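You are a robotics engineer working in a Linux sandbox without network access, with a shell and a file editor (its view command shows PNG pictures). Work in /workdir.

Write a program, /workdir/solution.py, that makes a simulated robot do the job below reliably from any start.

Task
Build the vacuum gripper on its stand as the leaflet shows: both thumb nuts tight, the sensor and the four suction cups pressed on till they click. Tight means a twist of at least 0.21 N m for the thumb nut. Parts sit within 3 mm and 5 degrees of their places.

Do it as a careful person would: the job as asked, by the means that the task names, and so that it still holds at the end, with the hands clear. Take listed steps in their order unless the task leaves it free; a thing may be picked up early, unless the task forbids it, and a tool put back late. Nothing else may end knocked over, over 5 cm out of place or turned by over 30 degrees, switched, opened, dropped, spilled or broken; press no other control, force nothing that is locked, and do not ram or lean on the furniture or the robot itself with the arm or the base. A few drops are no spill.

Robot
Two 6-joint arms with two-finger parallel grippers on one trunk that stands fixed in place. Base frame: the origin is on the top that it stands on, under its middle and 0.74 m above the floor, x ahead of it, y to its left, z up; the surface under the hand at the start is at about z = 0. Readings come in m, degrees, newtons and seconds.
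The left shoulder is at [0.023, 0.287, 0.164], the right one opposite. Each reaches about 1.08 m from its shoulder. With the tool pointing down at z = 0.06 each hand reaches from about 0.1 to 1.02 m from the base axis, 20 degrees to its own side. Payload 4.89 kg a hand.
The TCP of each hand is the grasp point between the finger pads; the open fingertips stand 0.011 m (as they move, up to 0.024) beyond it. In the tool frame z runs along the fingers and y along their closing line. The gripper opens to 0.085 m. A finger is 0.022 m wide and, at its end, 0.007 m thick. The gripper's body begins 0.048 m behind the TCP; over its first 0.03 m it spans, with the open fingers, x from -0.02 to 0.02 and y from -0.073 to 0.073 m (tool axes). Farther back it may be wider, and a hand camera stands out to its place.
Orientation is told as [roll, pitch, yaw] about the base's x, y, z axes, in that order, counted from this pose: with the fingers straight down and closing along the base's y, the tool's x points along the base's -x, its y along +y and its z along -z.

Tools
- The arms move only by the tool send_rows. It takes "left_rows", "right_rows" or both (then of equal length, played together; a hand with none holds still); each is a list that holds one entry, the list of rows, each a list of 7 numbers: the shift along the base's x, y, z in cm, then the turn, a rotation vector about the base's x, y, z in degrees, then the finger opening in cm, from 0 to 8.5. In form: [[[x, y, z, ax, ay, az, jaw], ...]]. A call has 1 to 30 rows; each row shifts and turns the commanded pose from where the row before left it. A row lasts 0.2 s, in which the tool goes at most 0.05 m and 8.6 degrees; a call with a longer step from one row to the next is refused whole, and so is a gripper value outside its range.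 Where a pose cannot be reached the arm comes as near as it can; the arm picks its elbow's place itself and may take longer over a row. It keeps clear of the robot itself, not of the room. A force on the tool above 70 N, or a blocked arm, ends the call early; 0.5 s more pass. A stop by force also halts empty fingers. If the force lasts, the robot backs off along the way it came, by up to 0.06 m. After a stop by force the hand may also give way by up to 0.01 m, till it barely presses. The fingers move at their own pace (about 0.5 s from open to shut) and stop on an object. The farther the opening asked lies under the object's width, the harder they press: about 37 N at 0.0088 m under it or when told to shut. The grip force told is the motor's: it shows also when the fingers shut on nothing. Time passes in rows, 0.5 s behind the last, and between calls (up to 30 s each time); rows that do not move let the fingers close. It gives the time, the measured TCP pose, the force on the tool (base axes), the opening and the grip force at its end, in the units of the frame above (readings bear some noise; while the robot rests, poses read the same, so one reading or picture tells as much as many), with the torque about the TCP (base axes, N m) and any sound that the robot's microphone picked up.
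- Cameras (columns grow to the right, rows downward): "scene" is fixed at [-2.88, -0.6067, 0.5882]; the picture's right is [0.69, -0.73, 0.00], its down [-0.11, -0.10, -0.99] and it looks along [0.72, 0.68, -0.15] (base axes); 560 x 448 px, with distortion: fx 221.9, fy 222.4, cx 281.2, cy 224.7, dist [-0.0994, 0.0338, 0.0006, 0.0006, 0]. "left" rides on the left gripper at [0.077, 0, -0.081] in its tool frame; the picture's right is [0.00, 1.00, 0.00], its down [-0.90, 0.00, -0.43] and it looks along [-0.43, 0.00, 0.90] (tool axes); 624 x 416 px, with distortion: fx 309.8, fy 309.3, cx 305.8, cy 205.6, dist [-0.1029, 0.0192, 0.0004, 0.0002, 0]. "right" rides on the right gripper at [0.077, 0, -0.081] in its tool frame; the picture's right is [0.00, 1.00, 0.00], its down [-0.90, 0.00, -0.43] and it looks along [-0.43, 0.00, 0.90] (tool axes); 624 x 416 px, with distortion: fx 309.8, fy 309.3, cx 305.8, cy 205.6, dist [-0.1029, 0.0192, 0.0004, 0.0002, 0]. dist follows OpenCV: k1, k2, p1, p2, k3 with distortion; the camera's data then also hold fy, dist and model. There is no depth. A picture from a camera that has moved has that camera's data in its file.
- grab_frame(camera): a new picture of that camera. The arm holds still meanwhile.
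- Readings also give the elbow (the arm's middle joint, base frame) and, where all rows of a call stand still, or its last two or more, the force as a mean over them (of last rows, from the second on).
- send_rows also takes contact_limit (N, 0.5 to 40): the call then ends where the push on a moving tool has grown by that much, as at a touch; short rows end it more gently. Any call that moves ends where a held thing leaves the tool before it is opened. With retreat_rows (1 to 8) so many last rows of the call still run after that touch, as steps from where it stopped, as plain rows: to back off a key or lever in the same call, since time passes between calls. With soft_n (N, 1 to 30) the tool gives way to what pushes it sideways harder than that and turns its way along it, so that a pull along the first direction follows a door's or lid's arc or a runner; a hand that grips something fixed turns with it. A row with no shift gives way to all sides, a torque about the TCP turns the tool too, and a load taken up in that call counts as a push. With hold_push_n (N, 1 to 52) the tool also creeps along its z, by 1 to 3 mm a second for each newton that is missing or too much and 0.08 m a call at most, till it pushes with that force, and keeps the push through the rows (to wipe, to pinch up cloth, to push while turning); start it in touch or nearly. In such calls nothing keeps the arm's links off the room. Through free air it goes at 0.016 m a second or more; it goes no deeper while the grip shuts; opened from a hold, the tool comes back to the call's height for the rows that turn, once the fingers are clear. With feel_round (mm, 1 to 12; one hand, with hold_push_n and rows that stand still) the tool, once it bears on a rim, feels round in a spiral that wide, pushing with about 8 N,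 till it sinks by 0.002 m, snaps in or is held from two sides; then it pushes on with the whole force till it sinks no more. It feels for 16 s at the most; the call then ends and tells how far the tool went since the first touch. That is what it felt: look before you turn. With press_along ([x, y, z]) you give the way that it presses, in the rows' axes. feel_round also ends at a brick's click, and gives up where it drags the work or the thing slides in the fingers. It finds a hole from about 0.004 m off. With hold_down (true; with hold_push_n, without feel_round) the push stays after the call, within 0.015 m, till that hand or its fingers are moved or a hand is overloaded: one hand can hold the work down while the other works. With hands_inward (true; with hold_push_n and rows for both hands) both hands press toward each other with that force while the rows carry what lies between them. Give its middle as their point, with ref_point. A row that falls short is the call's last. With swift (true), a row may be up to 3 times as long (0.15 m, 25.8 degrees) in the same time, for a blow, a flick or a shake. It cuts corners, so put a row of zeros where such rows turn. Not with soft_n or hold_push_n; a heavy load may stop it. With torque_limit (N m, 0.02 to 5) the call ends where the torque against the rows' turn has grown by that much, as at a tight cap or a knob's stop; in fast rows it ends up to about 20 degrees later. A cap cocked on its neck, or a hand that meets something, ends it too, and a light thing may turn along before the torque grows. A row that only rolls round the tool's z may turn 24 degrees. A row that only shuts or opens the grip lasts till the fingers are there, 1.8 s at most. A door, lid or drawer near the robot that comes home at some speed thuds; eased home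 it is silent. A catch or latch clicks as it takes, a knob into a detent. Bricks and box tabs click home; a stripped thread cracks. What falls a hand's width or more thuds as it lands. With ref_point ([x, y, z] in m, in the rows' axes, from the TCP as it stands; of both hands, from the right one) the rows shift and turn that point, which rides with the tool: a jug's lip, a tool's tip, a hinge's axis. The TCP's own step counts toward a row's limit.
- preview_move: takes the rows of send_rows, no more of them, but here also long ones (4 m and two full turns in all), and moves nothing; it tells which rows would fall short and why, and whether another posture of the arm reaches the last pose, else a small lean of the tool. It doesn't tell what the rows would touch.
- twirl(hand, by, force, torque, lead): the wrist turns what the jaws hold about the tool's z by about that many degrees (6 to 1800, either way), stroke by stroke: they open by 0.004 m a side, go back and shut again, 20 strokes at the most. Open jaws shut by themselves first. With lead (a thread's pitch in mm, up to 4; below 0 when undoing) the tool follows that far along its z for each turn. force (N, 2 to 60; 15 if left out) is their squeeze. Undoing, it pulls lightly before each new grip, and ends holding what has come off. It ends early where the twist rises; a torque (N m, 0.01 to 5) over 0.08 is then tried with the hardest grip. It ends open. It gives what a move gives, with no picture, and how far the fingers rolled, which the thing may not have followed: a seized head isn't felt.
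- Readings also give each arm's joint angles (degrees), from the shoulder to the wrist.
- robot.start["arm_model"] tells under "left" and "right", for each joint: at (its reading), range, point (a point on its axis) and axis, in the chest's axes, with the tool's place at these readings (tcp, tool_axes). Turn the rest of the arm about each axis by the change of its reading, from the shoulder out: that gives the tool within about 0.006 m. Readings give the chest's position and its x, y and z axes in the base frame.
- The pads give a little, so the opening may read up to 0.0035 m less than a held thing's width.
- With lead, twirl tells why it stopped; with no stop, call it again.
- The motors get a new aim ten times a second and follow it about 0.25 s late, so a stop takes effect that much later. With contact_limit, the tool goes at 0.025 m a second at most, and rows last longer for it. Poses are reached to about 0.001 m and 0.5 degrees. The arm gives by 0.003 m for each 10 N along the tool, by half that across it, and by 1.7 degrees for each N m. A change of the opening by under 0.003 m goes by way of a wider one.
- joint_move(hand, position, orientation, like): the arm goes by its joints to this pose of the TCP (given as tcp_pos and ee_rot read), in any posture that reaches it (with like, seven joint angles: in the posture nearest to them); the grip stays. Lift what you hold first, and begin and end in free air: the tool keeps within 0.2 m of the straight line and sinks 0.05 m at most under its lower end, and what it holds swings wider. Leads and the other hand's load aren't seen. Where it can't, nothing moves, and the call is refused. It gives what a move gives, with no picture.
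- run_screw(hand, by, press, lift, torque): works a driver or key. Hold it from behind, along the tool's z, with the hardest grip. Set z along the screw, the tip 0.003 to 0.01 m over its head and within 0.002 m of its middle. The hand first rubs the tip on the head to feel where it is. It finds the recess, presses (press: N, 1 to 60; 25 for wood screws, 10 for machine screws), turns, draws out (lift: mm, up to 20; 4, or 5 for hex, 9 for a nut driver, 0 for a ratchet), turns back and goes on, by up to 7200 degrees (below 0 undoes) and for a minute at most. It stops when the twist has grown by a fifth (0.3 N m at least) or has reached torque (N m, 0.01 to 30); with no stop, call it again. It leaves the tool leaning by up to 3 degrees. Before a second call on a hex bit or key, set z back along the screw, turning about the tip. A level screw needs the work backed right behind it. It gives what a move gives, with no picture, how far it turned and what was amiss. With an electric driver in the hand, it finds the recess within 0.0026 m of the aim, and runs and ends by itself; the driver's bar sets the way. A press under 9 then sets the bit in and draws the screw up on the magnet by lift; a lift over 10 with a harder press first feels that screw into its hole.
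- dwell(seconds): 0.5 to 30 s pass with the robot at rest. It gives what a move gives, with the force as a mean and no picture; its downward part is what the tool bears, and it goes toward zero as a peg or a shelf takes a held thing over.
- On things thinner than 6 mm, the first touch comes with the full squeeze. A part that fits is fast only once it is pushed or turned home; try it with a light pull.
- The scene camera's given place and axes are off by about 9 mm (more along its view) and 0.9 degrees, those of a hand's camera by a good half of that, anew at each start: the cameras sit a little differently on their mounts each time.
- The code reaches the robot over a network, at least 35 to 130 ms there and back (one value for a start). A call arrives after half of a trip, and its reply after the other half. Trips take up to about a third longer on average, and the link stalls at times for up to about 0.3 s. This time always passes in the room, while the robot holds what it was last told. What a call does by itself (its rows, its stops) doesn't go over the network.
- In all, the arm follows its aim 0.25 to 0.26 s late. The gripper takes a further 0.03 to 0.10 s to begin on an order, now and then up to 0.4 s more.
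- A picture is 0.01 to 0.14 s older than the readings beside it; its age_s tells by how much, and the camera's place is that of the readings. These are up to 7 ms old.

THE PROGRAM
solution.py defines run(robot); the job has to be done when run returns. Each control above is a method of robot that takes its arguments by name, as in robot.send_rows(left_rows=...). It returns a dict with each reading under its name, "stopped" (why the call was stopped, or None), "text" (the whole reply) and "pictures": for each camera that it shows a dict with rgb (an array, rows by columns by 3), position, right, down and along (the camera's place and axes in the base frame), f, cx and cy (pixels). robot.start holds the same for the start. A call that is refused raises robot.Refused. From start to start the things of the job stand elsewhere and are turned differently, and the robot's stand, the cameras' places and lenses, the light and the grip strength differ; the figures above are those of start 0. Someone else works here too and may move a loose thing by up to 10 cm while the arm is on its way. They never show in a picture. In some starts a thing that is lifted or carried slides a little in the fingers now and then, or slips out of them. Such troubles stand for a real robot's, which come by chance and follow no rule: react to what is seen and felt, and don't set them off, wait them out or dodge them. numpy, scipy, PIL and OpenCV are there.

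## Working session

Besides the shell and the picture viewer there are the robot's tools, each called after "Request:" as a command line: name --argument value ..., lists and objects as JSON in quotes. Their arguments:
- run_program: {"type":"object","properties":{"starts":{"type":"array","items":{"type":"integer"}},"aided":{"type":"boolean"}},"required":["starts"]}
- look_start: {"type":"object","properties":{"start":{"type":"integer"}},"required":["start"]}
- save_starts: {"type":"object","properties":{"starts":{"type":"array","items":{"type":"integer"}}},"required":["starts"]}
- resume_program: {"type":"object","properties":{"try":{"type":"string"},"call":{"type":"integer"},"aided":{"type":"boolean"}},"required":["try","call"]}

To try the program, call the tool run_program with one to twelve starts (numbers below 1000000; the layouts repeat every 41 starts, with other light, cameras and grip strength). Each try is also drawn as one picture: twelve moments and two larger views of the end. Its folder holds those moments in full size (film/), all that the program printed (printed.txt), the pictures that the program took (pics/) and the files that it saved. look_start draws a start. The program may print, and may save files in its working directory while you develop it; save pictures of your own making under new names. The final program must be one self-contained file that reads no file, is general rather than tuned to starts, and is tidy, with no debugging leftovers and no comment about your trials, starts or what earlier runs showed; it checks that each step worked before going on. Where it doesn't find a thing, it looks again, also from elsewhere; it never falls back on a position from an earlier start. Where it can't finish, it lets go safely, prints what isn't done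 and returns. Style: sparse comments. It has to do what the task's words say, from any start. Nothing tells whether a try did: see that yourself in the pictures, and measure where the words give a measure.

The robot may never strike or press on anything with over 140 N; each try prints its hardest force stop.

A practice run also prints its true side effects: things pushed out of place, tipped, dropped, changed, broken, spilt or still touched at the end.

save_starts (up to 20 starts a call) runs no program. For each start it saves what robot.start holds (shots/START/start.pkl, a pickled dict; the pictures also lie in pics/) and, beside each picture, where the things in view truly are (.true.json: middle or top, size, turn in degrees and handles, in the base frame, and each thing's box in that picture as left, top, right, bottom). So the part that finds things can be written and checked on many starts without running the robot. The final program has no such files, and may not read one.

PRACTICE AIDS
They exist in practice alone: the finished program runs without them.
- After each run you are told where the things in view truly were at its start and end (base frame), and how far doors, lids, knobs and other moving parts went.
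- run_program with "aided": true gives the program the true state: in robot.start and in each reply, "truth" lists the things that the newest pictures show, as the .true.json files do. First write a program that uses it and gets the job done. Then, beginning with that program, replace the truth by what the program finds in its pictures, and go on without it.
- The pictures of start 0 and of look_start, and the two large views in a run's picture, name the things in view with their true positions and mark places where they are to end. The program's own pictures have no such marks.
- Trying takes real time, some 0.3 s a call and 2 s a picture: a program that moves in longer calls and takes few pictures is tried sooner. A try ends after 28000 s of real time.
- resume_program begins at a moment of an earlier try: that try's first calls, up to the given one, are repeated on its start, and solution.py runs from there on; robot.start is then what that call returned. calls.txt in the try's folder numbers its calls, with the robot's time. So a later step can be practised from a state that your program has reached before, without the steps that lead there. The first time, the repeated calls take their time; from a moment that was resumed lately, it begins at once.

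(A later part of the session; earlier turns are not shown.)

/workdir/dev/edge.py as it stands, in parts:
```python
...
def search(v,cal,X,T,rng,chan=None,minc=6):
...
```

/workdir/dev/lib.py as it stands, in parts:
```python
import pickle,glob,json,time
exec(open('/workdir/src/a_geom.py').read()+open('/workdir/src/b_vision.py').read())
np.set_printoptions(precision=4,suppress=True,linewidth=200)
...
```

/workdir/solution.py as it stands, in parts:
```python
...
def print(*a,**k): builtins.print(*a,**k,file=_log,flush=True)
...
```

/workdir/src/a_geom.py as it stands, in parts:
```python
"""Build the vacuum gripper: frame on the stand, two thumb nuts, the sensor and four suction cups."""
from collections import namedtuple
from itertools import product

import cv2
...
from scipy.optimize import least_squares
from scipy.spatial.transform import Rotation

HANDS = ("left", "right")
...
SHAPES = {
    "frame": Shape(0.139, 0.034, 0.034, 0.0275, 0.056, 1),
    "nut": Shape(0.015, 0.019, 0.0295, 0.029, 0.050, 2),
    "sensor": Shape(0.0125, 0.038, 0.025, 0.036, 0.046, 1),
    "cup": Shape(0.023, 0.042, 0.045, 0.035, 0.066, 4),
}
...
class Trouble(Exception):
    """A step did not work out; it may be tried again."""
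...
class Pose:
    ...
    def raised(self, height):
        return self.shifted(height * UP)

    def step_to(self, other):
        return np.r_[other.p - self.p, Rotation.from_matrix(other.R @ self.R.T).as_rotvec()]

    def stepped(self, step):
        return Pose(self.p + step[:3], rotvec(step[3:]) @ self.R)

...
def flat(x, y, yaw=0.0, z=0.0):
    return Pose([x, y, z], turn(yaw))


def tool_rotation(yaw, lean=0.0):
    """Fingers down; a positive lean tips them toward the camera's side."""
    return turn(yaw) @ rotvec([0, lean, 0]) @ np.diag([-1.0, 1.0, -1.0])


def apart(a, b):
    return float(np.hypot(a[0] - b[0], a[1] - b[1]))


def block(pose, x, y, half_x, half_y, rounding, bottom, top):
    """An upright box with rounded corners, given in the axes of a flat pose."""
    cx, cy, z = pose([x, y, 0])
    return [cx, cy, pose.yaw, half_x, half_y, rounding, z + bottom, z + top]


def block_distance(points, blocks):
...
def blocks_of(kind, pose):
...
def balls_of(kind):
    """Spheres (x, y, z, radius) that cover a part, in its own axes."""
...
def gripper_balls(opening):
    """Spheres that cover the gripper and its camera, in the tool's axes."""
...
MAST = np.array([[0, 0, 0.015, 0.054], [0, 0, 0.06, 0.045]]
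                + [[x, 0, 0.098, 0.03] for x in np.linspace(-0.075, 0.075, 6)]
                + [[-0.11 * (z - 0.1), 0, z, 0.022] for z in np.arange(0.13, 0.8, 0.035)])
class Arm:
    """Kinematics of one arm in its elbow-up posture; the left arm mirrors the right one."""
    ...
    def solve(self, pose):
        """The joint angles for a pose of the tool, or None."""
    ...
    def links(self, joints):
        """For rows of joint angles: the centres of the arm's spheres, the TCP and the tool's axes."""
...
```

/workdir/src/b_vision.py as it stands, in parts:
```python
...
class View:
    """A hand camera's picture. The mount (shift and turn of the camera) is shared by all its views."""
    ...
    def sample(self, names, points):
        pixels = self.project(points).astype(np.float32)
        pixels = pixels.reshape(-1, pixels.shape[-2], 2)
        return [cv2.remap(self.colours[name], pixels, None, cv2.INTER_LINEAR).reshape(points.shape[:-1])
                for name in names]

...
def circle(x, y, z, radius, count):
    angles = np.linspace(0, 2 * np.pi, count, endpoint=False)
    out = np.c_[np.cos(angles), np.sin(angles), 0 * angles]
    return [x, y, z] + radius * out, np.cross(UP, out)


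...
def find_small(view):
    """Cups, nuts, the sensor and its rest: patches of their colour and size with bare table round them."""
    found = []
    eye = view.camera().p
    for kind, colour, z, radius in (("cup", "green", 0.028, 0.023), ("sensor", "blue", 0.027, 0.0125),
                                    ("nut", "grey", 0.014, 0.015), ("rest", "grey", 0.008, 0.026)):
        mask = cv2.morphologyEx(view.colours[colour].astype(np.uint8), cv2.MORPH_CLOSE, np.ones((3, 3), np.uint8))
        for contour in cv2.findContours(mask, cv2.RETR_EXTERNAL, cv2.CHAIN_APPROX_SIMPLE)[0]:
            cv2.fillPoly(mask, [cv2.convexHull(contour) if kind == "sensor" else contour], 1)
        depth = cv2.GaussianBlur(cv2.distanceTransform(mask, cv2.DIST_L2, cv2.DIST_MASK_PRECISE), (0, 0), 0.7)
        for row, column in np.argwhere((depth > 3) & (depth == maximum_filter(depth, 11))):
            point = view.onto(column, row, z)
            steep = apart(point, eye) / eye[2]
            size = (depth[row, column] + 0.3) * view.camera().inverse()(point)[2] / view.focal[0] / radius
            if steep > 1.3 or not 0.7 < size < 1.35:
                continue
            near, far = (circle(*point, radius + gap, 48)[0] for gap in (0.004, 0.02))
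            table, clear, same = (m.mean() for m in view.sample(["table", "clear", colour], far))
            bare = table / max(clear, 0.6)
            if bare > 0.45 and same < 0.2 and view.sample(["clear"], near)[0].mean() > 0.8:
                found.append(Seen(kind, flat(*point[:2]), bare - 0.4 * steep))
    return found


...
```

```bash
cd /workdir; python3 - <<'E'
s=open('src/b_vision.py').read()
s=s.replace('''            near, far = (circle(*point, radius + gap, 48)[0] for gap in (0.004, 0.02))
''','''            inner, near, far = (circle(*point, r, 48)[0] for r in (0.7 * radius, radius + 0.004, radius + 0.02))
            if kind != "sensor" and view.sample([colour], inner)[0].mean() < 0.7:
                continue
''')
open('src/b_vision.py','w').write(s)
s=open('src/a_geom.py').read()
s=s.replace("from scipy.spatial","from scipy.sparse.csgraph import shortest_path\nfrom scipy.spatial").replace("from collections import namedtuple\n","from collections import namedtuple\nfrom copy import copy\n")
open('src/a_geom.py','w').write(s)
E
python3 dev/t2.py | grep FP | cut -c1-230
cat > src/c_robot.py <<'E'
# ---------------------------------------------------------------- moving

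OPEN, HOVER = 0.085, 0.12
PARKS = [np.radians([swing, -5, 95, 90, 90, 0]) for swing in (-55, -110, -160)]
ROOM = [block(flat(0, 0), 0, 0, 2, 2, 0, -1, 0), block(flat(0, 0), 1.77, 0, 1, 2, 0, -1, 2)]
Stance = namedtuple("Stance", "cost hand pose park")


class Thing:
    def __init__(self, kind, pose, score=0.0, loose=True):
        self.kind, self.pose, self.score, self.loose = kind, pose, score, loose


def gap(centres, radii, other_centres, other_radii):
    distances = np.linalg.norm(centres[:, :, None] - other_centres[..., None, :, :], axis=-1)
    return (distances - radii[:, None] - other_radii).min((1, 2))


class Cell:
    """The robot, what it knows of the table, and moves that keep clear of it."""

    def __init__(self, robot):
        self.robot, self.state = robot, robot.start
        self.arms = {hand: Arm(hand, robot.start) for hand in HANDS}
        self.mounts = {hand: np.zeros(6) for hand in HANDS}
        self.jaws = dict.fromkeys(HANDS, OPEN)
        self.loads = dict.fromkeys(HANDS)  # held things, their poses in the tool's axes
        self.things = []
        self.furniture = [block(flat(0, 0), 0.8, 0, 0.55, 2, 0, 0, 0.28)]  # until the table has been seen
        self.sounds = []
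        self.random = np.random.default_rng(0)

    def call(self, control, **arguments):
        try:
            self.state = getattr(self.robot, control)(**arguments)
        except self.robot.Refused as refusal:
            raise Trouble(f"{control} was refused: {refusal}")
        self.sounds.append(str(self.state.get("heard") or ""))
        return self.state["stopped"]

    def tool(self, hand):
        R = Rotation.from_euler("xyz", self.state[hand + "_ee_rot"], degrees=True).as_matrix()
        return Pose(self.state[hand + "_tcp_pos"], R @ tool_rotation(0))

    def joints(self, hand):
        return np.radians(np.delete(self.state[hand + "_joint angles"], 2))

    def width(self, hand):
        return float(np.clip(self.state[hand + "_gripper_width"], 0, OPEN))

    def push(self, hand):
        return self.state[hand + "_wrist_force"][2]

    @staticmethod
    def other(hand):
        return HANDS[1 - HANDS.index(hand)]

    @staticmethod
    def tool_balls(opening, load=None):
        if load is None:
            return gripper_balls(opening)
        balls = balls_of(load.kind)
        return np.vstack([gripper_balls(opening), np.c_[load.pose(balls[:, :3]), balls[:, 3]]])

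    def blocks(self, without=None, extra=()):
        things = [t for t in self.things + list(extra) if t is not without]
        return ROOM + self.furniture + [b for t in things for b in blocks_of(t.kind, t.pose)]

    def body(self, hand, joints=None):
        """The spheres of an arm that stands still."""
        joints = self.joints(hand) if joints is None else joints
        centres, radii = self.arms[hand].balls(joints, self.tool_balls(self.width(hand), self.loads[hand]))
        return centres[0], radii

    def clearances(self, hand, joints, tool_balls, blocks, parked=None):
        """For rows of joint angles: the gaps to the room and to the robot itself."""
        centres, radii = self.arms[hand].balls(joints, tool_balls)
        own = gap(centres[:, Arm.OUTER], radii[Arm.OUTER], centres[:, Arm.INNER], radii[Arm.INNER])
        centres, radii = centres[:, 3:], radii[3:]
        other = gap(centres, radii, *self.body(self.other(hand), parked))
        mast = gap(centres, radii, MAST[:, :3], MAST[:, 3])
        return (block_distance(centres, blocks) - radii).min(1), np.min([own, other, mast], 0)

    def follow(self, hand, poses, jaw=None, rest=0, **options):
        """Leads the tool through poses that lie a row apart; gives the reason of a stop."""
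        if jaw is not None:
            self.jaws[hand] = jaw
        steps = [a.step_to(b) for a, b in zip([self.tool(hand)] + poses, poses)] + [np.zeros(6)] * rest
        rows = [[*map(float, np.r_[100 * s[:3], np.degrees(s[3:])]), 100 * self.jaws[hand]] for s in steps]
        for i in range(0, len(rows), 30):
            stopped = self.call("send_rows", **{hand + "_rows": [rows[i:i + 30]]}, **options)
            load = self.loads[hand]
            if load and self.width(hand) < 0.5 * SHAPES[load.kind].width:
                self.loads[hand] = None
                raise Trouble(f"the {load.kind} slipped out of the fingers")
            if stopped:
                return stopped
        return None

    def line(self, hand, goal, stride=0.025, **options):
        start = self.tool(hand)
        step = start.step_to(goal)
        count = int(max(np.linalg.norm(step[:3]) / stride, np.linalg.norm(step[3:]) / 0.1)) + 1
        return self.follow(hand, [start.stepped(step * (i + 1) / count) for i in range(count)], **options)

    def shift(self, hand, height, stride=0.025, **options):
        return self.line(hand, self.tool(hand).raised(height), stride, **options)

    def set_jaws(self, hand, opening):
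        self.follow(hand, [], jaw=opening, rest=1)

    def expect(self, hand, goal, stopped):
        miss = self.tool(hand).step_to(goal)
        if stopped or np.linalg.norm(miss[:3]) > 0.008 or np.linalg.norm(miss[3:]) > 0.06:
            raise Trouble(f"the {hand} hand did not arrive ({stopped or 'out of reach'})")

    def settle(self, hand, goal, tolerance=0.0004):
        for _ in range(6):
            self.expect(hand, goal, self.line(hand, goal, rest=2))
            miss = self.tool(hand).step_to(goal)
            if np.hypot(*miss[:2]) < tolerance and np.linalg.norm(miss[3:]) < 15 * tolerance:
                return

    def sweep(self, hand, a, b):
        """Joint angles from a to b, a row apart."""
        _, tcp, axes = self.arms[hand].links(np.linspace(a, b, 9))
        travel = np.linalg.norm(np.diff(tcp, axis=0), axis=1).max() / 0.035
        twist = Rotation.from_matrix(axes[1:] @ axes[:-1].transpose(0, 2, 1)).magnitude().max() / 0.125
        return np.linspace(a, b, int(max(8 * travel, 8 * twist, abs(b - a).max() / 0.14)) + 2)[1:]

    def route(self, hand, goal, opening):
        """A free way through joint space, from a roadmap whose edges are checked as they are needed."""
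        arm, start = self.arms[hand], self.joints(hand)
        balls, blocks = self.tool_balls(opening, self.loads[hand]), self.blocks()
        ends = np.array(self.clearances(hand, np.array([start, goal]), balls, blocks))
        needed = np.minimum(ends.min(1) - 0.002, (0.025, 0.035))[:, None]

        def free(joints):
            return (np.array(self.clearances(hand, joints, balls, blocks)) > needed).all(0)

        vias = [arm.solve(arm.pose(q).raised(h)) for q in (start, goal) for h in (0.06, 0.14, 0.24)]
        for _ in range(60):
            swing, _, _, _, _, roll = start + self.random.uniform(-0.2, 1.2, 6) * (goal - start)
            shoulder, forearm = self.random.uniform((-0.4, 1.4), (0.5, 2.0))
            vias.append([swing + self.random.normal(0, 0.15), shoulder, forearm - shoulder, forearm, np.pi / 2, roll])
        vias = np.clip([q for q in vias if q is not None], *arm.limits.T)
        nodes = np.vstack([start, goal, vias[free(vias)]])
        costs = np.linalg.norm((nodes[:, None] - nodes) * [2, 2, 2, 1, 1, 0.5], axis=-1) + 0.1
        checked = set()
        for _ in range(600):
            lengths, before = shortest_path(costs, indices=0, return_predecessors=True)
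            if np.isinf(lengths[1]):
                break
            edges, node = [], 1
            while node:
                edges.insert(0, (before[node], node))
                node = before[node]
            for a, b in edges:
                if (a, b) not in checked:
                    if not free(np.vstack([self.sweep(hand, nodes[a], nodes[b]), (nodes[a] + nodes[b]) / 2])).all():
                        costs[a, b] = costs[b, a] = 0
                        break
                    checked.add((a, b))
            else:
                return np.vstack([self.sweep(hand, nodes[a], nodes[b]) for a, b in edges])
        raise Trouble(f"no free way for the {hand} arm")

    def travel(self, hand, goal, jaw=None):
        arm = self.arms[hand]
        joints = arm.solve(goal)
        if joints is None:
            raise Trouble(f"the {hand} hand cannot reach there")
        path = self.route(hand, joints, max(self.width(hand), jaw or 0))
        _, tcp, axes = arm.links(path)
        error = arm.pose(self.joints(hand)).step_to(self.tool(hand))
        poses = [Pose(p, R).stepped(error * f) for p, R, f in zip(tcp, axes, np.linspace(1, 0, len(path) + 1)[1:])]
        self.expect(hand, goal, self.follow(hand, poses, jaw=jaw, rest=1))

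    def park(self, hand, joints):
        if abs(self.joints(hand) - joints).max() > 0.05:
            self.travel(hand, self.arms[hand].pose(joints))

    def go(self, stance, height=0.0, jaw=None):
        """Parks the idle arm and brings the other one over the stance."""
        idle = self.other(stance.hand)
        try:
            self.park(idle, stance.park)
        except Trouble:
            if self.loads[stance.hand]:
                raise
            self.park(stance.hand, PARKS[0])
            self.park(idle, stance.park)
        self.travel(stance.hand, stance.pose.raised(height), jaw)

    def stances(self, hands, poses, opening, blocks, heights=(0.0,), load=None, margin=0.002):
        """The given poses of the tool that can be taken and left upward, the best first."""
        found = []
        bare, laden = self.tool_balls(opening), self.tool_balls(opening, load)
        for hand, pose in product(hands, poses):
            joints = [self.arms[hand].solve(pose.raised(h)) for h in heights]
            if any(q is None for q in joints):
                continue
            joints = np.array(joints)
            for rank, park in enumerate(PARKS):
                room, robot = (c.min() for c in self.clearances(hand, joints, bare, blocks[1:], park))
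                if load:
                    high = self.clearances(hand, joints[np.array(heights) > 0.05], laden, blocks, park)
                    room, robot = min(room, high[0].min()), min(robot, high[1].min())
                if room < margin:
                    break
                if robot > SELF_MARGIN:
                    cost = (0.6 * rank - 100 * min(room, 0.02) - 40 * min(robot, 0.06) + 0.25 * abs(joints[0, 5])
                            + 2 * abs(apart(pose.p, self.arms[hand].base) - 0.45) + 3 * (1 + pose.R[2, 2]))
                    found.append(Stance(cost, hand, pose, park))
                    break
        return sorted(found, key=lambda stance: stance.cost)

    def look(self, hand, at_load=False):
        picture = self.robot.grab_frame(camera=hand)["pictures"][hand]
        own, other = self.body(hand), self.body(self.other(hand))
        if at_load:
            own = [part[:len(Arm.RADII) + len(gripper_balls(0))] for part in own]
        return View(picture, self.mounts[hand],
                    (np.vstack([own[0], other[0], MAST[:, :3]]), np.r_[own[1], other[1], MAST[:, 3]]))


SELF_MARGIN = 0.02
E
cat > dev/x_self.py <<'E'

import pickle,re
def run(robot):
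    c=Cell(robot)
    for h in HANDS: c.shift(h,0.42-c.tool(h).p[2])
    c.park('left',PARKS[2]); c.park('right',PARKS[0])
    out=[]; rng=np.random.default_rng(1)
    def probe(h,n,sample):
        arm=c.arms[h]; k=0
        while k<n:
            P=sample(); w=rng.choice([0.05,0.066])
            qs=[arm.solve(P.raised(z)) for z in np.linspace(0.2,0,11)]
            if any(q is None for q in qs): continue
            balls=c.tool_balls(w); cl=c.clearances(h,np.array(qs),balls,ROOM)[1]
            if cl[0]<0.03 or not -0.02<cl.min()<0.05: continue
            path=np.vstack([np.linspace(c.joints(h),qs[0],16)[1:],qs[1:]])
            if c.clearances(h,path[:15],balls,ROOM)[1].min()<0.03: continue
            poses=[arm.pose(q) for q in path]; steps=[a.step_to(b) for a,b in zip([c.tool(h)]+poses,poses)]
            rows=[[*map(float,np.r_[100*s[:3],np.degrees(s[3:])]),100*float(w)] for s in steps]
            try: t=robot.preview_move(**{h+'_rows':[rows]})['text']
            except robot.Refused as e: t='refused '+str(e)
            out.append((h,path,w,c.joints(c.other(h)),t)); k+=1
    def near_base():
        r=rng.uniform(0.11,0.28); a=rng.uniform(-1.2,1.8)
        return Pose([0.06+r*np.cos(a),-0.42+r*np.sin(a),0.03],tool_rotation(a+rng.uniform(-2.5,2.5),rng.choice([0,0,0.3,0.55,0.75])))
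    def near_mast():
        return Pose([rng.uniform(0,0.16),rng.uniform(-0.17,0.12),rng.choice([0.03,0.1])],tool_rotation(rng.uniform(-3.1,3.1),rng.choice([0,0,0.3,0.55])))
    c.travel('right',Pose([0.4,-0.35,0.4],tool_rotation(0)))
    probe('right',90,near_base); probe('right',70,near_mast)
    c.park('right',PARKS[2]); c.travel('left',Pose([0.4,0.1,0.4],tool_rotation(0)))
    probe('left',50,near_base)
    pickle.dump(out,open('self.pkl','wb'))
E
cat src/a_geom.py src/b_vision.py src/c_robot.py dev/x_self.py > solution.py
```

```text
1 n4:12 s5:15 c2:18 c3:4 c5:17 c3:7 n4:13 r4:11 FP [('n', 0.52, 0.31)]
2 n5:7 n4:9 s4:10 c5:6 c4:5 c3:7 c4:7 r4:13 FP [('n', 0.4, -0.14)]
3 n4:20 n4:16 s4:13 c3:18 c2:7 c4:25 c3:4 r4:19 FP []
4 n3:8 n4:11 s3:16 c4:12 c3:11 c3:8 c4:18 r4:7 FP [('n', 0.62, -0.29), ('n', 0.62, -0.3)]
5 n5:8 n4:7 s3:6 c4:7 c4:8 c3:7 c3:4 r4:6 FP []
6 n4:7 n5:9 c4:16 c3:10 c3:8 s3:12 c3:16 r4:9 FP []
7 n4:12 s4:11 c4:15 c3:21 c2:8 r3:10 n4:12 c3:15 FP [('n', 0.6, 0.22)]
8 n4:7 n4:7 s4:9 c3:14 c4:10 c3:12 r3:7 c2:14 FP []
9 n4:8 n4:9 s4:7 c3:4 c4:9 c3:6 c5:10 r4:7 FP []
10 n3:9 s4:9 c1:6 c2:8 c2:8 c4:11 r2:10 n2:6 FP [('r', 0.27, -0.14), ('r', 0.32, -0.14)]
11 n5:18 n4:13 c4:18 c3:16 c4:23 c4:22 s2:17 r3:9 FP [('r', 0.57, 0.23), ('n', 0.39, -0.17)]
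12 n2:8 c4:11 c4:13 c3:9 c3:9 n2:9 s2:8 r4:11 FP [('n', 0.12, 0.2)]
```

Request:
run_program --starts '[0]' --aided true

```text
start 0: the program crashed; ended at 4 s after 2 calls; force stops 0; side effects: none; picture: runs/013_start0/film.png
truly, at the start (base frame, m): gripper frame middle [0.353, 0.29, 0.017], turned 106.0 degrees; carton sensor middle [0.447, -0.182, 0.019], turned 107.0 degrees; suction cup middle [0.442, -0.288, 0.021], turned -164.0 degrees; suction cup middle [0.417, 0.077, 0.021], turned -119.0 degrees; leaflet middle [0.59, 0.177, 0.133], turned -90.0 degrees; parts bin middle [0.625, -0.31, 0.038], turned -92.0 degrees; parts bin middle [0.625, -0.45, 0.038], turned -87.0 degrees
truly, at the end (base frame, m): gripper frame middle [0.353, 0.29, 0.017], turned 106.0 degrees; carton sensor middle [0.447, -0.182, 0.019], turned 107.0 degrees; suction cup middle [0.442, -0.288, 0.021], turned -164.0 degrees; suction cup middle [0.417, 0.077, 0.021], turned -119.0 degrees; leaflet middle [0.59, 0.177, 0.133], turned -90.0 degrees; parts bin middle [0.625, -0.31, 0.038], turned -92.0 degrees; parts bin middle [0.625, -0.45, 0.038], turned -87.0 degrees
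Traceback (most recent call last):
  File "solution.py", line 781, in run
    c.park('left',PARKS[2]); c.park('right',PARKS[0])
    ~~~~~~^^^^^^^^^^^^^^^^^
  File "solution.py", line 729, in park
    self.travel(hand, self.arms[hand].pose(joints))
    ~~~~~~~~~~~^^^^^^^^^^^^^^^^^^^^^^^^^^^^^^^^^^^^
  File "solution.py", line 721, in travel
    path = self.route(hand, joints, max(self.width(hand), jaw or 0))
  File "solution.py", line 714, in route
    raise Trouble(f"no free way for the {hand} arm")
<run_path>.Trouble: no free way for the left arm
```

```bash
cd /workdir; cat > dev/mock.py <<'E'
import pickle,glob,json,time
exec(''.join(open(f).read() for f in sorted(glob.glob('/workdir/src/*.py'))))
np.set_printoptions(precision=3,suppress=True,linewidth=200)
class Mock:
    class Refused(Exception): pass
    def __init__(s,n=0):
        s.start=pickle.load(open(f'/workdir/shots/{n}/start.pkl','rb')); s.st={k:v for k,v in s.start.items() if k!='pictures'}; s.st['stopped']=None
        s.arms={h:Arm(h,s.start) for h in HANDS}; s.rows=0; s.calls=0; s.hold={h:0 for h in HANDS}
    def send_rows(s,**k):
        s.st=dict(s.st); s.calls+=1
        for h in HANDS:
            if h+'_rows' not in k: continue
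            P=Pose(s.st[h+'_tcp_pos'],Rotation.from_euler('xyz',s.st[h+'_ee_rot'],degrees=True).as_matrix()@tool_rotation(0))
            for r in k[h+'_rows'][0]:
                assert np.linalg.norm(r[:3])<=5 and np.linalg.norm(r[3:6])<=8.6,r
                P=P.stepped(np.r_[np.array(r[:3])/100,np.radians(r[3:6])]); s.rows+=1
            lim=s.arms[h].limits; s.arms[h].limits=lim+np.radians([-4,4]); q=s.arms[h].solve(P); s.arms[h].limits=lim; assert q is not None
            s.st[h+'_tcp_pos']=P.p.tolist(); s.st[h+'_ee_rot']=Rotation.from_matrix(P.R@tool_rotation(0)).as_euler('xyz',degrees=True).tolist()
            s.st[h+'_joint angles']=np.insert(np.degrees(q),2,0).tolist(); s.st[h+'_gripper_width']=max(r[6]/100,s.hold[h])
        return s.st
E
cat > dev/t4.py <<'E'
exec(open('/workdir/dev/mock.py').read())
c=Cell(Mock())
for h in HANDS: c.shift(h,0.42-c.tool(h).p[2])
q=c.sweep('left',c.joints('left'),PARKS[2]); print(np.array(c.clearances('left',q,c.tool_balls(0.085),c.blocks())))
E
python3 dev/t4.py
```

```text
[[ 0.102  0.102  0.102  0.102  0.102  0.102  0.102  0.093  0.084  0.076  0.067  0.059  0.051  0.043  0.036  0.029  0.022  0.016  0.011  0.005  0.001 -0.003 -0.007 -0.01  -0.013 -0.015 -0.016 -0.017
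  -0.017 -0.017 -0.016 -0.014 -0.012 -0.009 -0.006 -0.002  0.002  0.007  0.012  0.018  0.024  0.031  0.038  0.046  0.053  0.061  0.07   0.078]
 [ 0.191  0.191  0.191  0.191  0.191  0.192  0.193  0.196  0.199  0.203  0.207  0.213  0.219  0.225  0.232  0.24   0.248  0.256  0.264  0.273  0.282  0.291  0.3    0.302  0.301  0.301  0.3    0.3
   0.299  0.299  0.298  0.298  0.297  0.296  0.296  0.295  0.295  0.294  0.294  0.293  0.293  0.292  0.292  0.291  0.29   0.29   0.289  0.289]]
```

```bash
cd /workdir; sed -i 's/block(flat(0, 0), 0.8, 0, 0.55, 2, 0, 0, 0.28)/block(flat(0, 0), 0.85, 0, 0.5, 2, 0, 0, 0.27)/' src/c_robot.py; cat > dev/t4.py <<'E'
exec(open('/workdir/dev/mock.py').read())
exec(open('/workdir/dev/x_self.py').read().replace("'self.pkl'","'/tmp/self.pkl'"))
m=Mock(); m.preview_move=lambda **k:{'text':''}
t=time.time(); run(m); print(time.time()-t,m.rows,m.calls)
E
python3 dev/t4.py; cat src/a_geom.py src/b_vision.py src/c_robot.py dev/x_self.py > solution.py
```

```text
5.818960428237915 176 10
```

Request:
run_program --starts '[0]' --aided true

```text
start 0: the program ran to its end; ended at 65 s after 220 calls; force stops 0; side effects: none; picture: runs/014_start0/film.png
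truly, at the start (base frame, m): gripper frame middle [0.353, 0.29, 0.017], turned 106.0 degrees; carton sensor middle [0.447, -0.182, 0.019], turned 107.0 degrees; suction cup middle [0.442, -0.288, 0.021], turned -164.0 degrees; suction cup middle [0.417, 0.077, 0.021], turned -119.0 degrees; leaflet middle [0.59, 0.177, 0.133], turned -90.0 degrees; parts bin middle [0.625, -0.31, 0.038], turned -92.0 degrees; parts bin middle [0.625, -0.45, 0.038], turned -87.0 degrees
truly, at the end (base frame, m): gripper frame middle [0.353, 0.29, 0.017], turned 106.0 degrees; carton sensor middle [0.447, -0.182, 0.019], turned 107.0 degrees; suction cup middle [0.417, 0.077, 0.021], turned -119.0 degrees; leaflet middle [0.59, 0.177, 0.133], turned -90.0 degrees
```

```bash
cd /workdir; cat > dev/t5.py <<'E'
exec(open('/workdir/dev/mock.py').read())
import re,collections
out=pickle.load(open('runs/014_start0/self.pkl','rb')); c=Cell(Mock())
print([o[4][:420] for o in out if 'short' in o[4]][0])
def parts(h,q,w,oq):
    ce,r=c.arms[h].balls(q,c.tool_balls(w)); ce=ce[0]; res={}
    oc,orr=c.body(c.other(h),oq)
    for n,(A,ra,B,rb,o) in dict(own=(ce[22:],r[22:],ce[:10],r[:10],22),mast=(ce[3:],r[3:],MAST[:,:3],MAST[:,3],3),other=(ce[3:],r[3:],oc,orr,3)).items():
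        D=np.linalg.norm(A[:,None]-B,axis=-1)-ra[:,None]-rb; i,j=np.unravel_index(D.argmin(),D.shape); res[n]=(round(D.min()*1000),int(i+o),int(j))
    k=min(res,key=lambda k:res[k][0]); return k,res[k]
for lo,hi in((0,90),(90,160),(160,210)):
    ok=[];bad=[]
    for h,path,w,oq,t in out[lo:hi]:
        m=re.search(r'row (\d+) \(([^)]*)\)',t)
        if not m: ok.append(parts(h,path[-1],w,oq)); continue
        i=int(m.group(1))-1; k,v=parts(h,path[i],w,oq); bad.append((v[0],k[0],v[1],v[2],i,re.sub(r'.*meet ','',m.group(2))[-12:]))
    print('OK',sorted(v[0] for k,v in ok)); print('BAD',sorted(bad)[::-1][:22],len(bad))
E
python3 dev/t5.py
```

```text
right hand would fall short: row 25 (row 25: the arm would meet the robot's body; short by 0.004 m and 0.0 degrees; no clear posture reaches the last pose from here; it does with the tool turned by [6.0, -11.0, 8.0] degrees about the base axes)
OK [-15, -2, 1, 4, 5, 6, 8, 9, 9, 11, 13, 16, 16, 19, 21, 21, 23, 28, 28, 31, 31, 32, 32, 33, 34, 34, 34, 36, 37, 38, 38, 38, 38, 39, 39, 39, 39, 39, 40, 40, 40, 41, 41, 42, 42, 42, 42, 42, 43, 43, 43, 44, 45, 45, 46, 46, 46, 46, 46, 46, 46, 46, 46, 46, 46, 47, 47, 47, 48, 48, 48, 48, 49, 49, 49, 50, 51, 52, 52, 54, 57, 65, 65]
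BAD [(37, 'o', 22, 5, 24, 'he base axes'), (37, 'o', 22, 5, 24, 'he base axes'), (37, 'o', 22, 5, 24, 'he base axes'), (36, 'o', 22, 5, 24, 'he base axes'), (35, 'o', 22, 5, 24, 'he base axes'), (35, 'o', 22, 5, 24, 'he base axes'), (34, 'o', 22, 4, 24, 'he base axes')] 7
OK [-20, -19, -18, -17, -17, -15, -15, -15, -14, -12, -11, -9, -9, -8, -7, -6, -5, -4, -3, 2, 3, 4, 6, 11, 11, 11, 13, 16, 16, 16, 17, 18, 18, 19, 19, 20, 20, 20, 21, 22, 24, 25, 25, 26, 26, 28, 30, 30, 30, 30, 31, 31, 32, 34, 36, 37, 37, 37, 38, 38, 39, 40, 41, 43, 43, 44, 45, 46, 47, 62]
BAD [] 0
OK [-13, -6, 0, 2, 3, 4, 10, 12, 13, 13, 13, 13, 16, 21, 22, 22, 22, 22, 23, 23, 24, 26, 28, 30, 30, 31, 32, 32, 33, 34, 35, 37, 37, 39, 39, 41, 41, 41, 42, 42, 44, 44, 45, 48, 48]
BAD [(45, 'o', 50, 0, 24, 'he base axes'), (40, 'o', 39, 0, 24, 'he base axes'), (40, 'o', 39, 0, 24, 'he base axes'), (39, 'o', 52, 1, 24, 'he base axes'), (21, 'm', 10, 16, 24, 'he base axes')] 5
```

```bash
cd /workdir; cat >> dev/t5.py <<'E'
print()
L=[]
for h,path,w,oq,t in out[:160]:
    ce,r=c.arms[h].balls(path[-1],c.tool_balls(w)); ce=ce[0]
    D=np.linalg.norm(ce[20:27,None]-ce[:10],axis=-1)-r[20:27,None]-r[:10]
    L.append((round(D[2].min()*1000),round(np.degrees(path[-1][2])),round(D[:2].min()*1000),'BAD' if 'short' in t else ''))
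print(sorted(L)[:20]); print(sorted(L,key=lambda x:-x[1])[:12])
for h,path,w,oq,t in out[160:]:
    if 'short' in t: print(np.degrees(path[-1]).round(),c.arms[h].pose(path[-1]).p,t[26:120])
print([np.degrees(o[1][-1][2]).round() for o in out[160:] if 'short' not in o[4]])
E
python3 dev/t5.py | tail -9
```

```text
[ 69.  47.  70. 117.  90. 127.] [ 0.203 -0.338  0.03 ] : row 22, 23, 24, 25 (row 22: the arm would meet the other arm; short by 0.009 m and 0.0 degre
[ 64.  42.  88. 117.  49.  71.] [ 0.071 -0.285  0.03 ] : row 23, 24, 25 (row 23: the arm would meet the robot's body; short by 0.02 m and 0.0 degrees
[ 68.  52.  67. 136.  84. 162.] [ 0.231 -0.419  0.03 ] : row 25 (row 25: the arm would meet the robot's body; short by 0.007 m and 0.0 degrees; no cl
[  79.   46.   86.  156.  112. -140.] [ 0.167 -0.35   0.03 ] : row 16, 17, 18, 19, 20, 21, 22, 23, 24, 25 (row 16: the arm would meet the other arm; short 
[ 71.  42.  79. 122.  90.  44.] [ 0.166 -0.304  0.03 ] : row 24, 25 (row 24: the arm would meet the robot's body; short by 0.011 m and 0.0 degrees; n
[ 77.  36.  91. 127.  90.  90.] [ 0.082 -0.254  0.03 ] : row 25 (row 25: the arm would meet the robot's body; short by 0.008 m and 0.0 degrees; no cl
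[ 74.  38.  87. 125.  90. -95.] [ 0.119 -0.276  0.03 ] : row 25 (row 25: the arm would meet the robot's body; short by 0.012 m and 0.0 degrees; no cl
[ 81.  40.  83. 124.  90. 137.] [ 0.038 -0.294  0.03 ] : row 23, 24, 25 (row 23: the arm would meet the other arm; short by 0.02 m and 0.0 degrees; n
[np.float64(105.0), np.float64(76.0), np.float64(73.0), np.float64(97.0), np.float64(72.0), np.float64(101.0), np.float64(115.0), np.float64(51.0), np.float64(65.0), np.float64(73.0), np.float64(116.0), np.float64(102.0), np.float64(62.0), np.float64(91.0), np.float64(95.0), np.float64(75.0), np.float64(99.0), np.float64(108.0), np.float64(96.0), np.float64(116.0), np.float64(59.0), np.float64(92.0), np.float64(52.0), np.float64(118.0), np.float64(62.0), np.float64(99.0), np.float64(49.0), np.float64(62.0), np.float64(97.0)]
```

```bash
cd /workdir; python3 dev/t5.py | tail -20 | head -4 | cut -c1-900; cat >> dev/t5.py <<'E'
print('----')
for h,path,w,oq,t in out[160:]:
    m=re.search(r'\(row (\d+): the arm would meet (.{12})',t); i=int(m.group(1))-1 if m else -1
    ce,r=c.arms[h].balls(path[i],c.tool_balls(w)); ce=ce[0]; oc,orr=c.body('right',oq)
    D=np.linalg.norm(ce[:,None]-oc,axis=-1)-r[:,None]-orr; M=np.linalg.norm(ce[:,None]-MAST[:,:3],axis=-1)-r[:,None]-MAST[:,3]
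    f=lambda D:(round(D.min()*1000),*map(int,np.unravel_index(D.argmin(),D.shape)))
    if m or D[:27].min()<0.06 or M[:27].min()<0.06: print(m.group(2) if m else 'ok','arm-other',f(D[:27]),'grip-other',f(D[27:]),'arm-mast',f(M[:27]))
E
python3 dev/t5.py | sed -n '/----/,$p' | sort | head -50
```

```text
[ 80.  40.  84. 124.  90. -93.] [ 0.049 -0.291  0.03 ] : row 18, 19, 20, 21, 22, 23, 24, 25 (row 18: the arm would meet the other arm; short by 0.009
[67. 45. 75. 99. 66. 47.] [ 0.107 -0.275  0.03 ] : row 23, 24, 25 (row 23: the arm would meet the robot's body; short by 0.012 m and 0.0 degree
[  71.   39.   86.  125.   90. -127.] [ 0.158 -0.274  0.03 ] : row 25 (row 25: the arm would meet the robot's body; short by 0.007 m and 0.0 degrees; no cl
[ 88.  45.  77. 113. 120. -72.] [ 0.072 -0.279  0.03 ] : row 18, 19, 20, 21, 22, 23, 24, 25 (row 18: the arm would meet the other arm; short by 0.011
----
ok arm-other (104, 26, 2) grip-other (36, 23, 0) arm-mast (30, 16, 14)
ok arm-other (106, 26, 2) grip-other (41, 19, 0) arm-mast (52, 10, 18)
ok arm-other (108, 25, 2) grip-other (116, 4, 2) arm-mast (39, 10, 17)
ok arm-other (115, 26, 2) grip-other (89, 12, 0) arm-mast (48, 10, 18)
ok arm-other (116, 26, 2) grip-other (93, 2, 2) arm-mast (32, 10, 16)
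ok arm-other (120, 26, 3) grip-other (68, 0, 4) arm-mast (32, 10, 15)
ok arm-other (125, 26, 2) grip-other (87, 13, 0) arm-mast (35, 10, 16)
ok arm-other (127, 26, 2) grip-other (98, 23, 0) arm-mast (37, 22, 12)
ok arm-other (128, 26, 2) grip-other (87, 12, 0) arm-mast (37, 22, 12)
ok arm-other (135, 26, 2) grip-other (31, 19, 0) arm-mast (52, 10, 16)
ok arm-other (135, 26, 3) grip-other (106, 25, 3) arm-mast (34, 10, 15)
ok arm-other (138, 26, 2) grip-other (69, 0, 1) arm-mast (48, 10, 17)
ok arm-other (143, 26, 2) grip-other (115, 13, 0) arm-mast (45, 10, 16)
ok arm-other (145, 26, 2) grip-other (123, 2, 2) arm-mast (41, 10, 16)
ok arm-other (148, 26, 2) grip-other (112, 13, 0) arm-mast (42, 22, 12)
ok arm-other (156, 26, 3) grip-other (121, 23, 0) arm-mast (44, 10, 15)
ok arm-other (169, 26, 2) grip-other (126, 12, 0) arm-mast (44, 22, 12)
ok arm-other (190, 26, 2) grip-other (57, 8, 0) arm-mast (-6, 22, 7)
ok arm-other (196, 26, 2) grip-other (98, 8, 0) arm-mast (22, 22, 10)
ok arm-other (199, 26, 2) grip-other (106, 0, 2) arm-mast (42, 22, 11)
ok arm-other (215, 26, 2) grip-other (90, 19, 0) arm-mast (10, 22, 7)
ok arm-other (85, 26, 2) grip-other (39, 0, 1) arm-mast (33, 10, 17)
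ok arm-other (89, 26, 2) grip-other (94, 4, 2) arm-mast (30, 10, 18)
ok arm-other (92, 26, 2) grip-other (59, 25, 1) arm-mast (39, 10, 18)
ok arm-other (92, 26, 2) grip-other (61, 0, 3) arm-mast (22, 10, 16)
the other ar arm-other (103, 24, 13) grip-other (31, 16, 2) arm-mast (84, 10, 19)
the other ar arm-other (106, 26, 2) grip-other (19, 0, 2) arm-mast (35, 10, 18)
the other ar arm-other (110, 26, 2) grip-other (28, 13, 2) arm-mast (89, 10, 19)
the other ar arm-other (125, 26, 2) grip-other (22, 24, 2) arm-mast (46, 16, 17)
the other ar arm-other (128, 26, 2) grip-other (24, 23, 2) arm-mast (68, 10, 19)
the other ar arm-other (137, 26, 2) grip-other (29, 23, 2) arm-mast (82, 10, 19)
the other ar arm-other (66, 26, 2) grip-other (6, 0, 2) arm-mast (61, 10, 19)
the other ar arm-other (88, 24, 13) grip-other (19, 23, 2) arm-mast (93, 10, 19)
the other ar arm-other (90, 24, 13) grip-other (26, 12, 2) arm-mast (49, 10, 18)
the other ar arm-other (97, 24, 13) grip-other (34, 23, 2) arm-mast (26, 10, 17)
the other ar arm-other (98, 24, 13) grip-other (21, 12, 2) arm-mast (84, 10, 19)
the robot's  arm-other (104, 26, 2) grip-other (29, 12, 1) arm-mast (48, 10, 18)
the robot's  arm-other (123, 26, 2) grip-other (27, 5, 0) arm-mast (65, 10, 18)
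the robot's  arm-other (136, 26, 2) grip-other (29, 19, 0) arm-mast (59, 10, 18)
the robot's  arm-other (148, 26, 2) grip-other (20, 19, 0) arm-mast (61, 10, 17)
the robot's  arm-other (68, 26, 2) grip-other (39, 25, 1) arm-mast (50, 10, 18)
the robot's  arm-other (78, 26, 2) grip-other (30, 13, 1) arm-mast (40, 10, 18)
the robot's  arm-other (79, 26, 2) grip-other (40, 12, 0) arm-mast (64, 10, 19)
the robot's  arm-other (81, 26, 2) grip-other (40, 12, 0) arm-mast (42, 10, 18)
the robot's  arm-other (86, 26, 2) grip-other (42, 25, 1) arm-mast (21, 10, 16)
the robot's  arm-other (87, 26, 2) grip-other (45, 23, 0) arm-mast (51, 10, 18)
```

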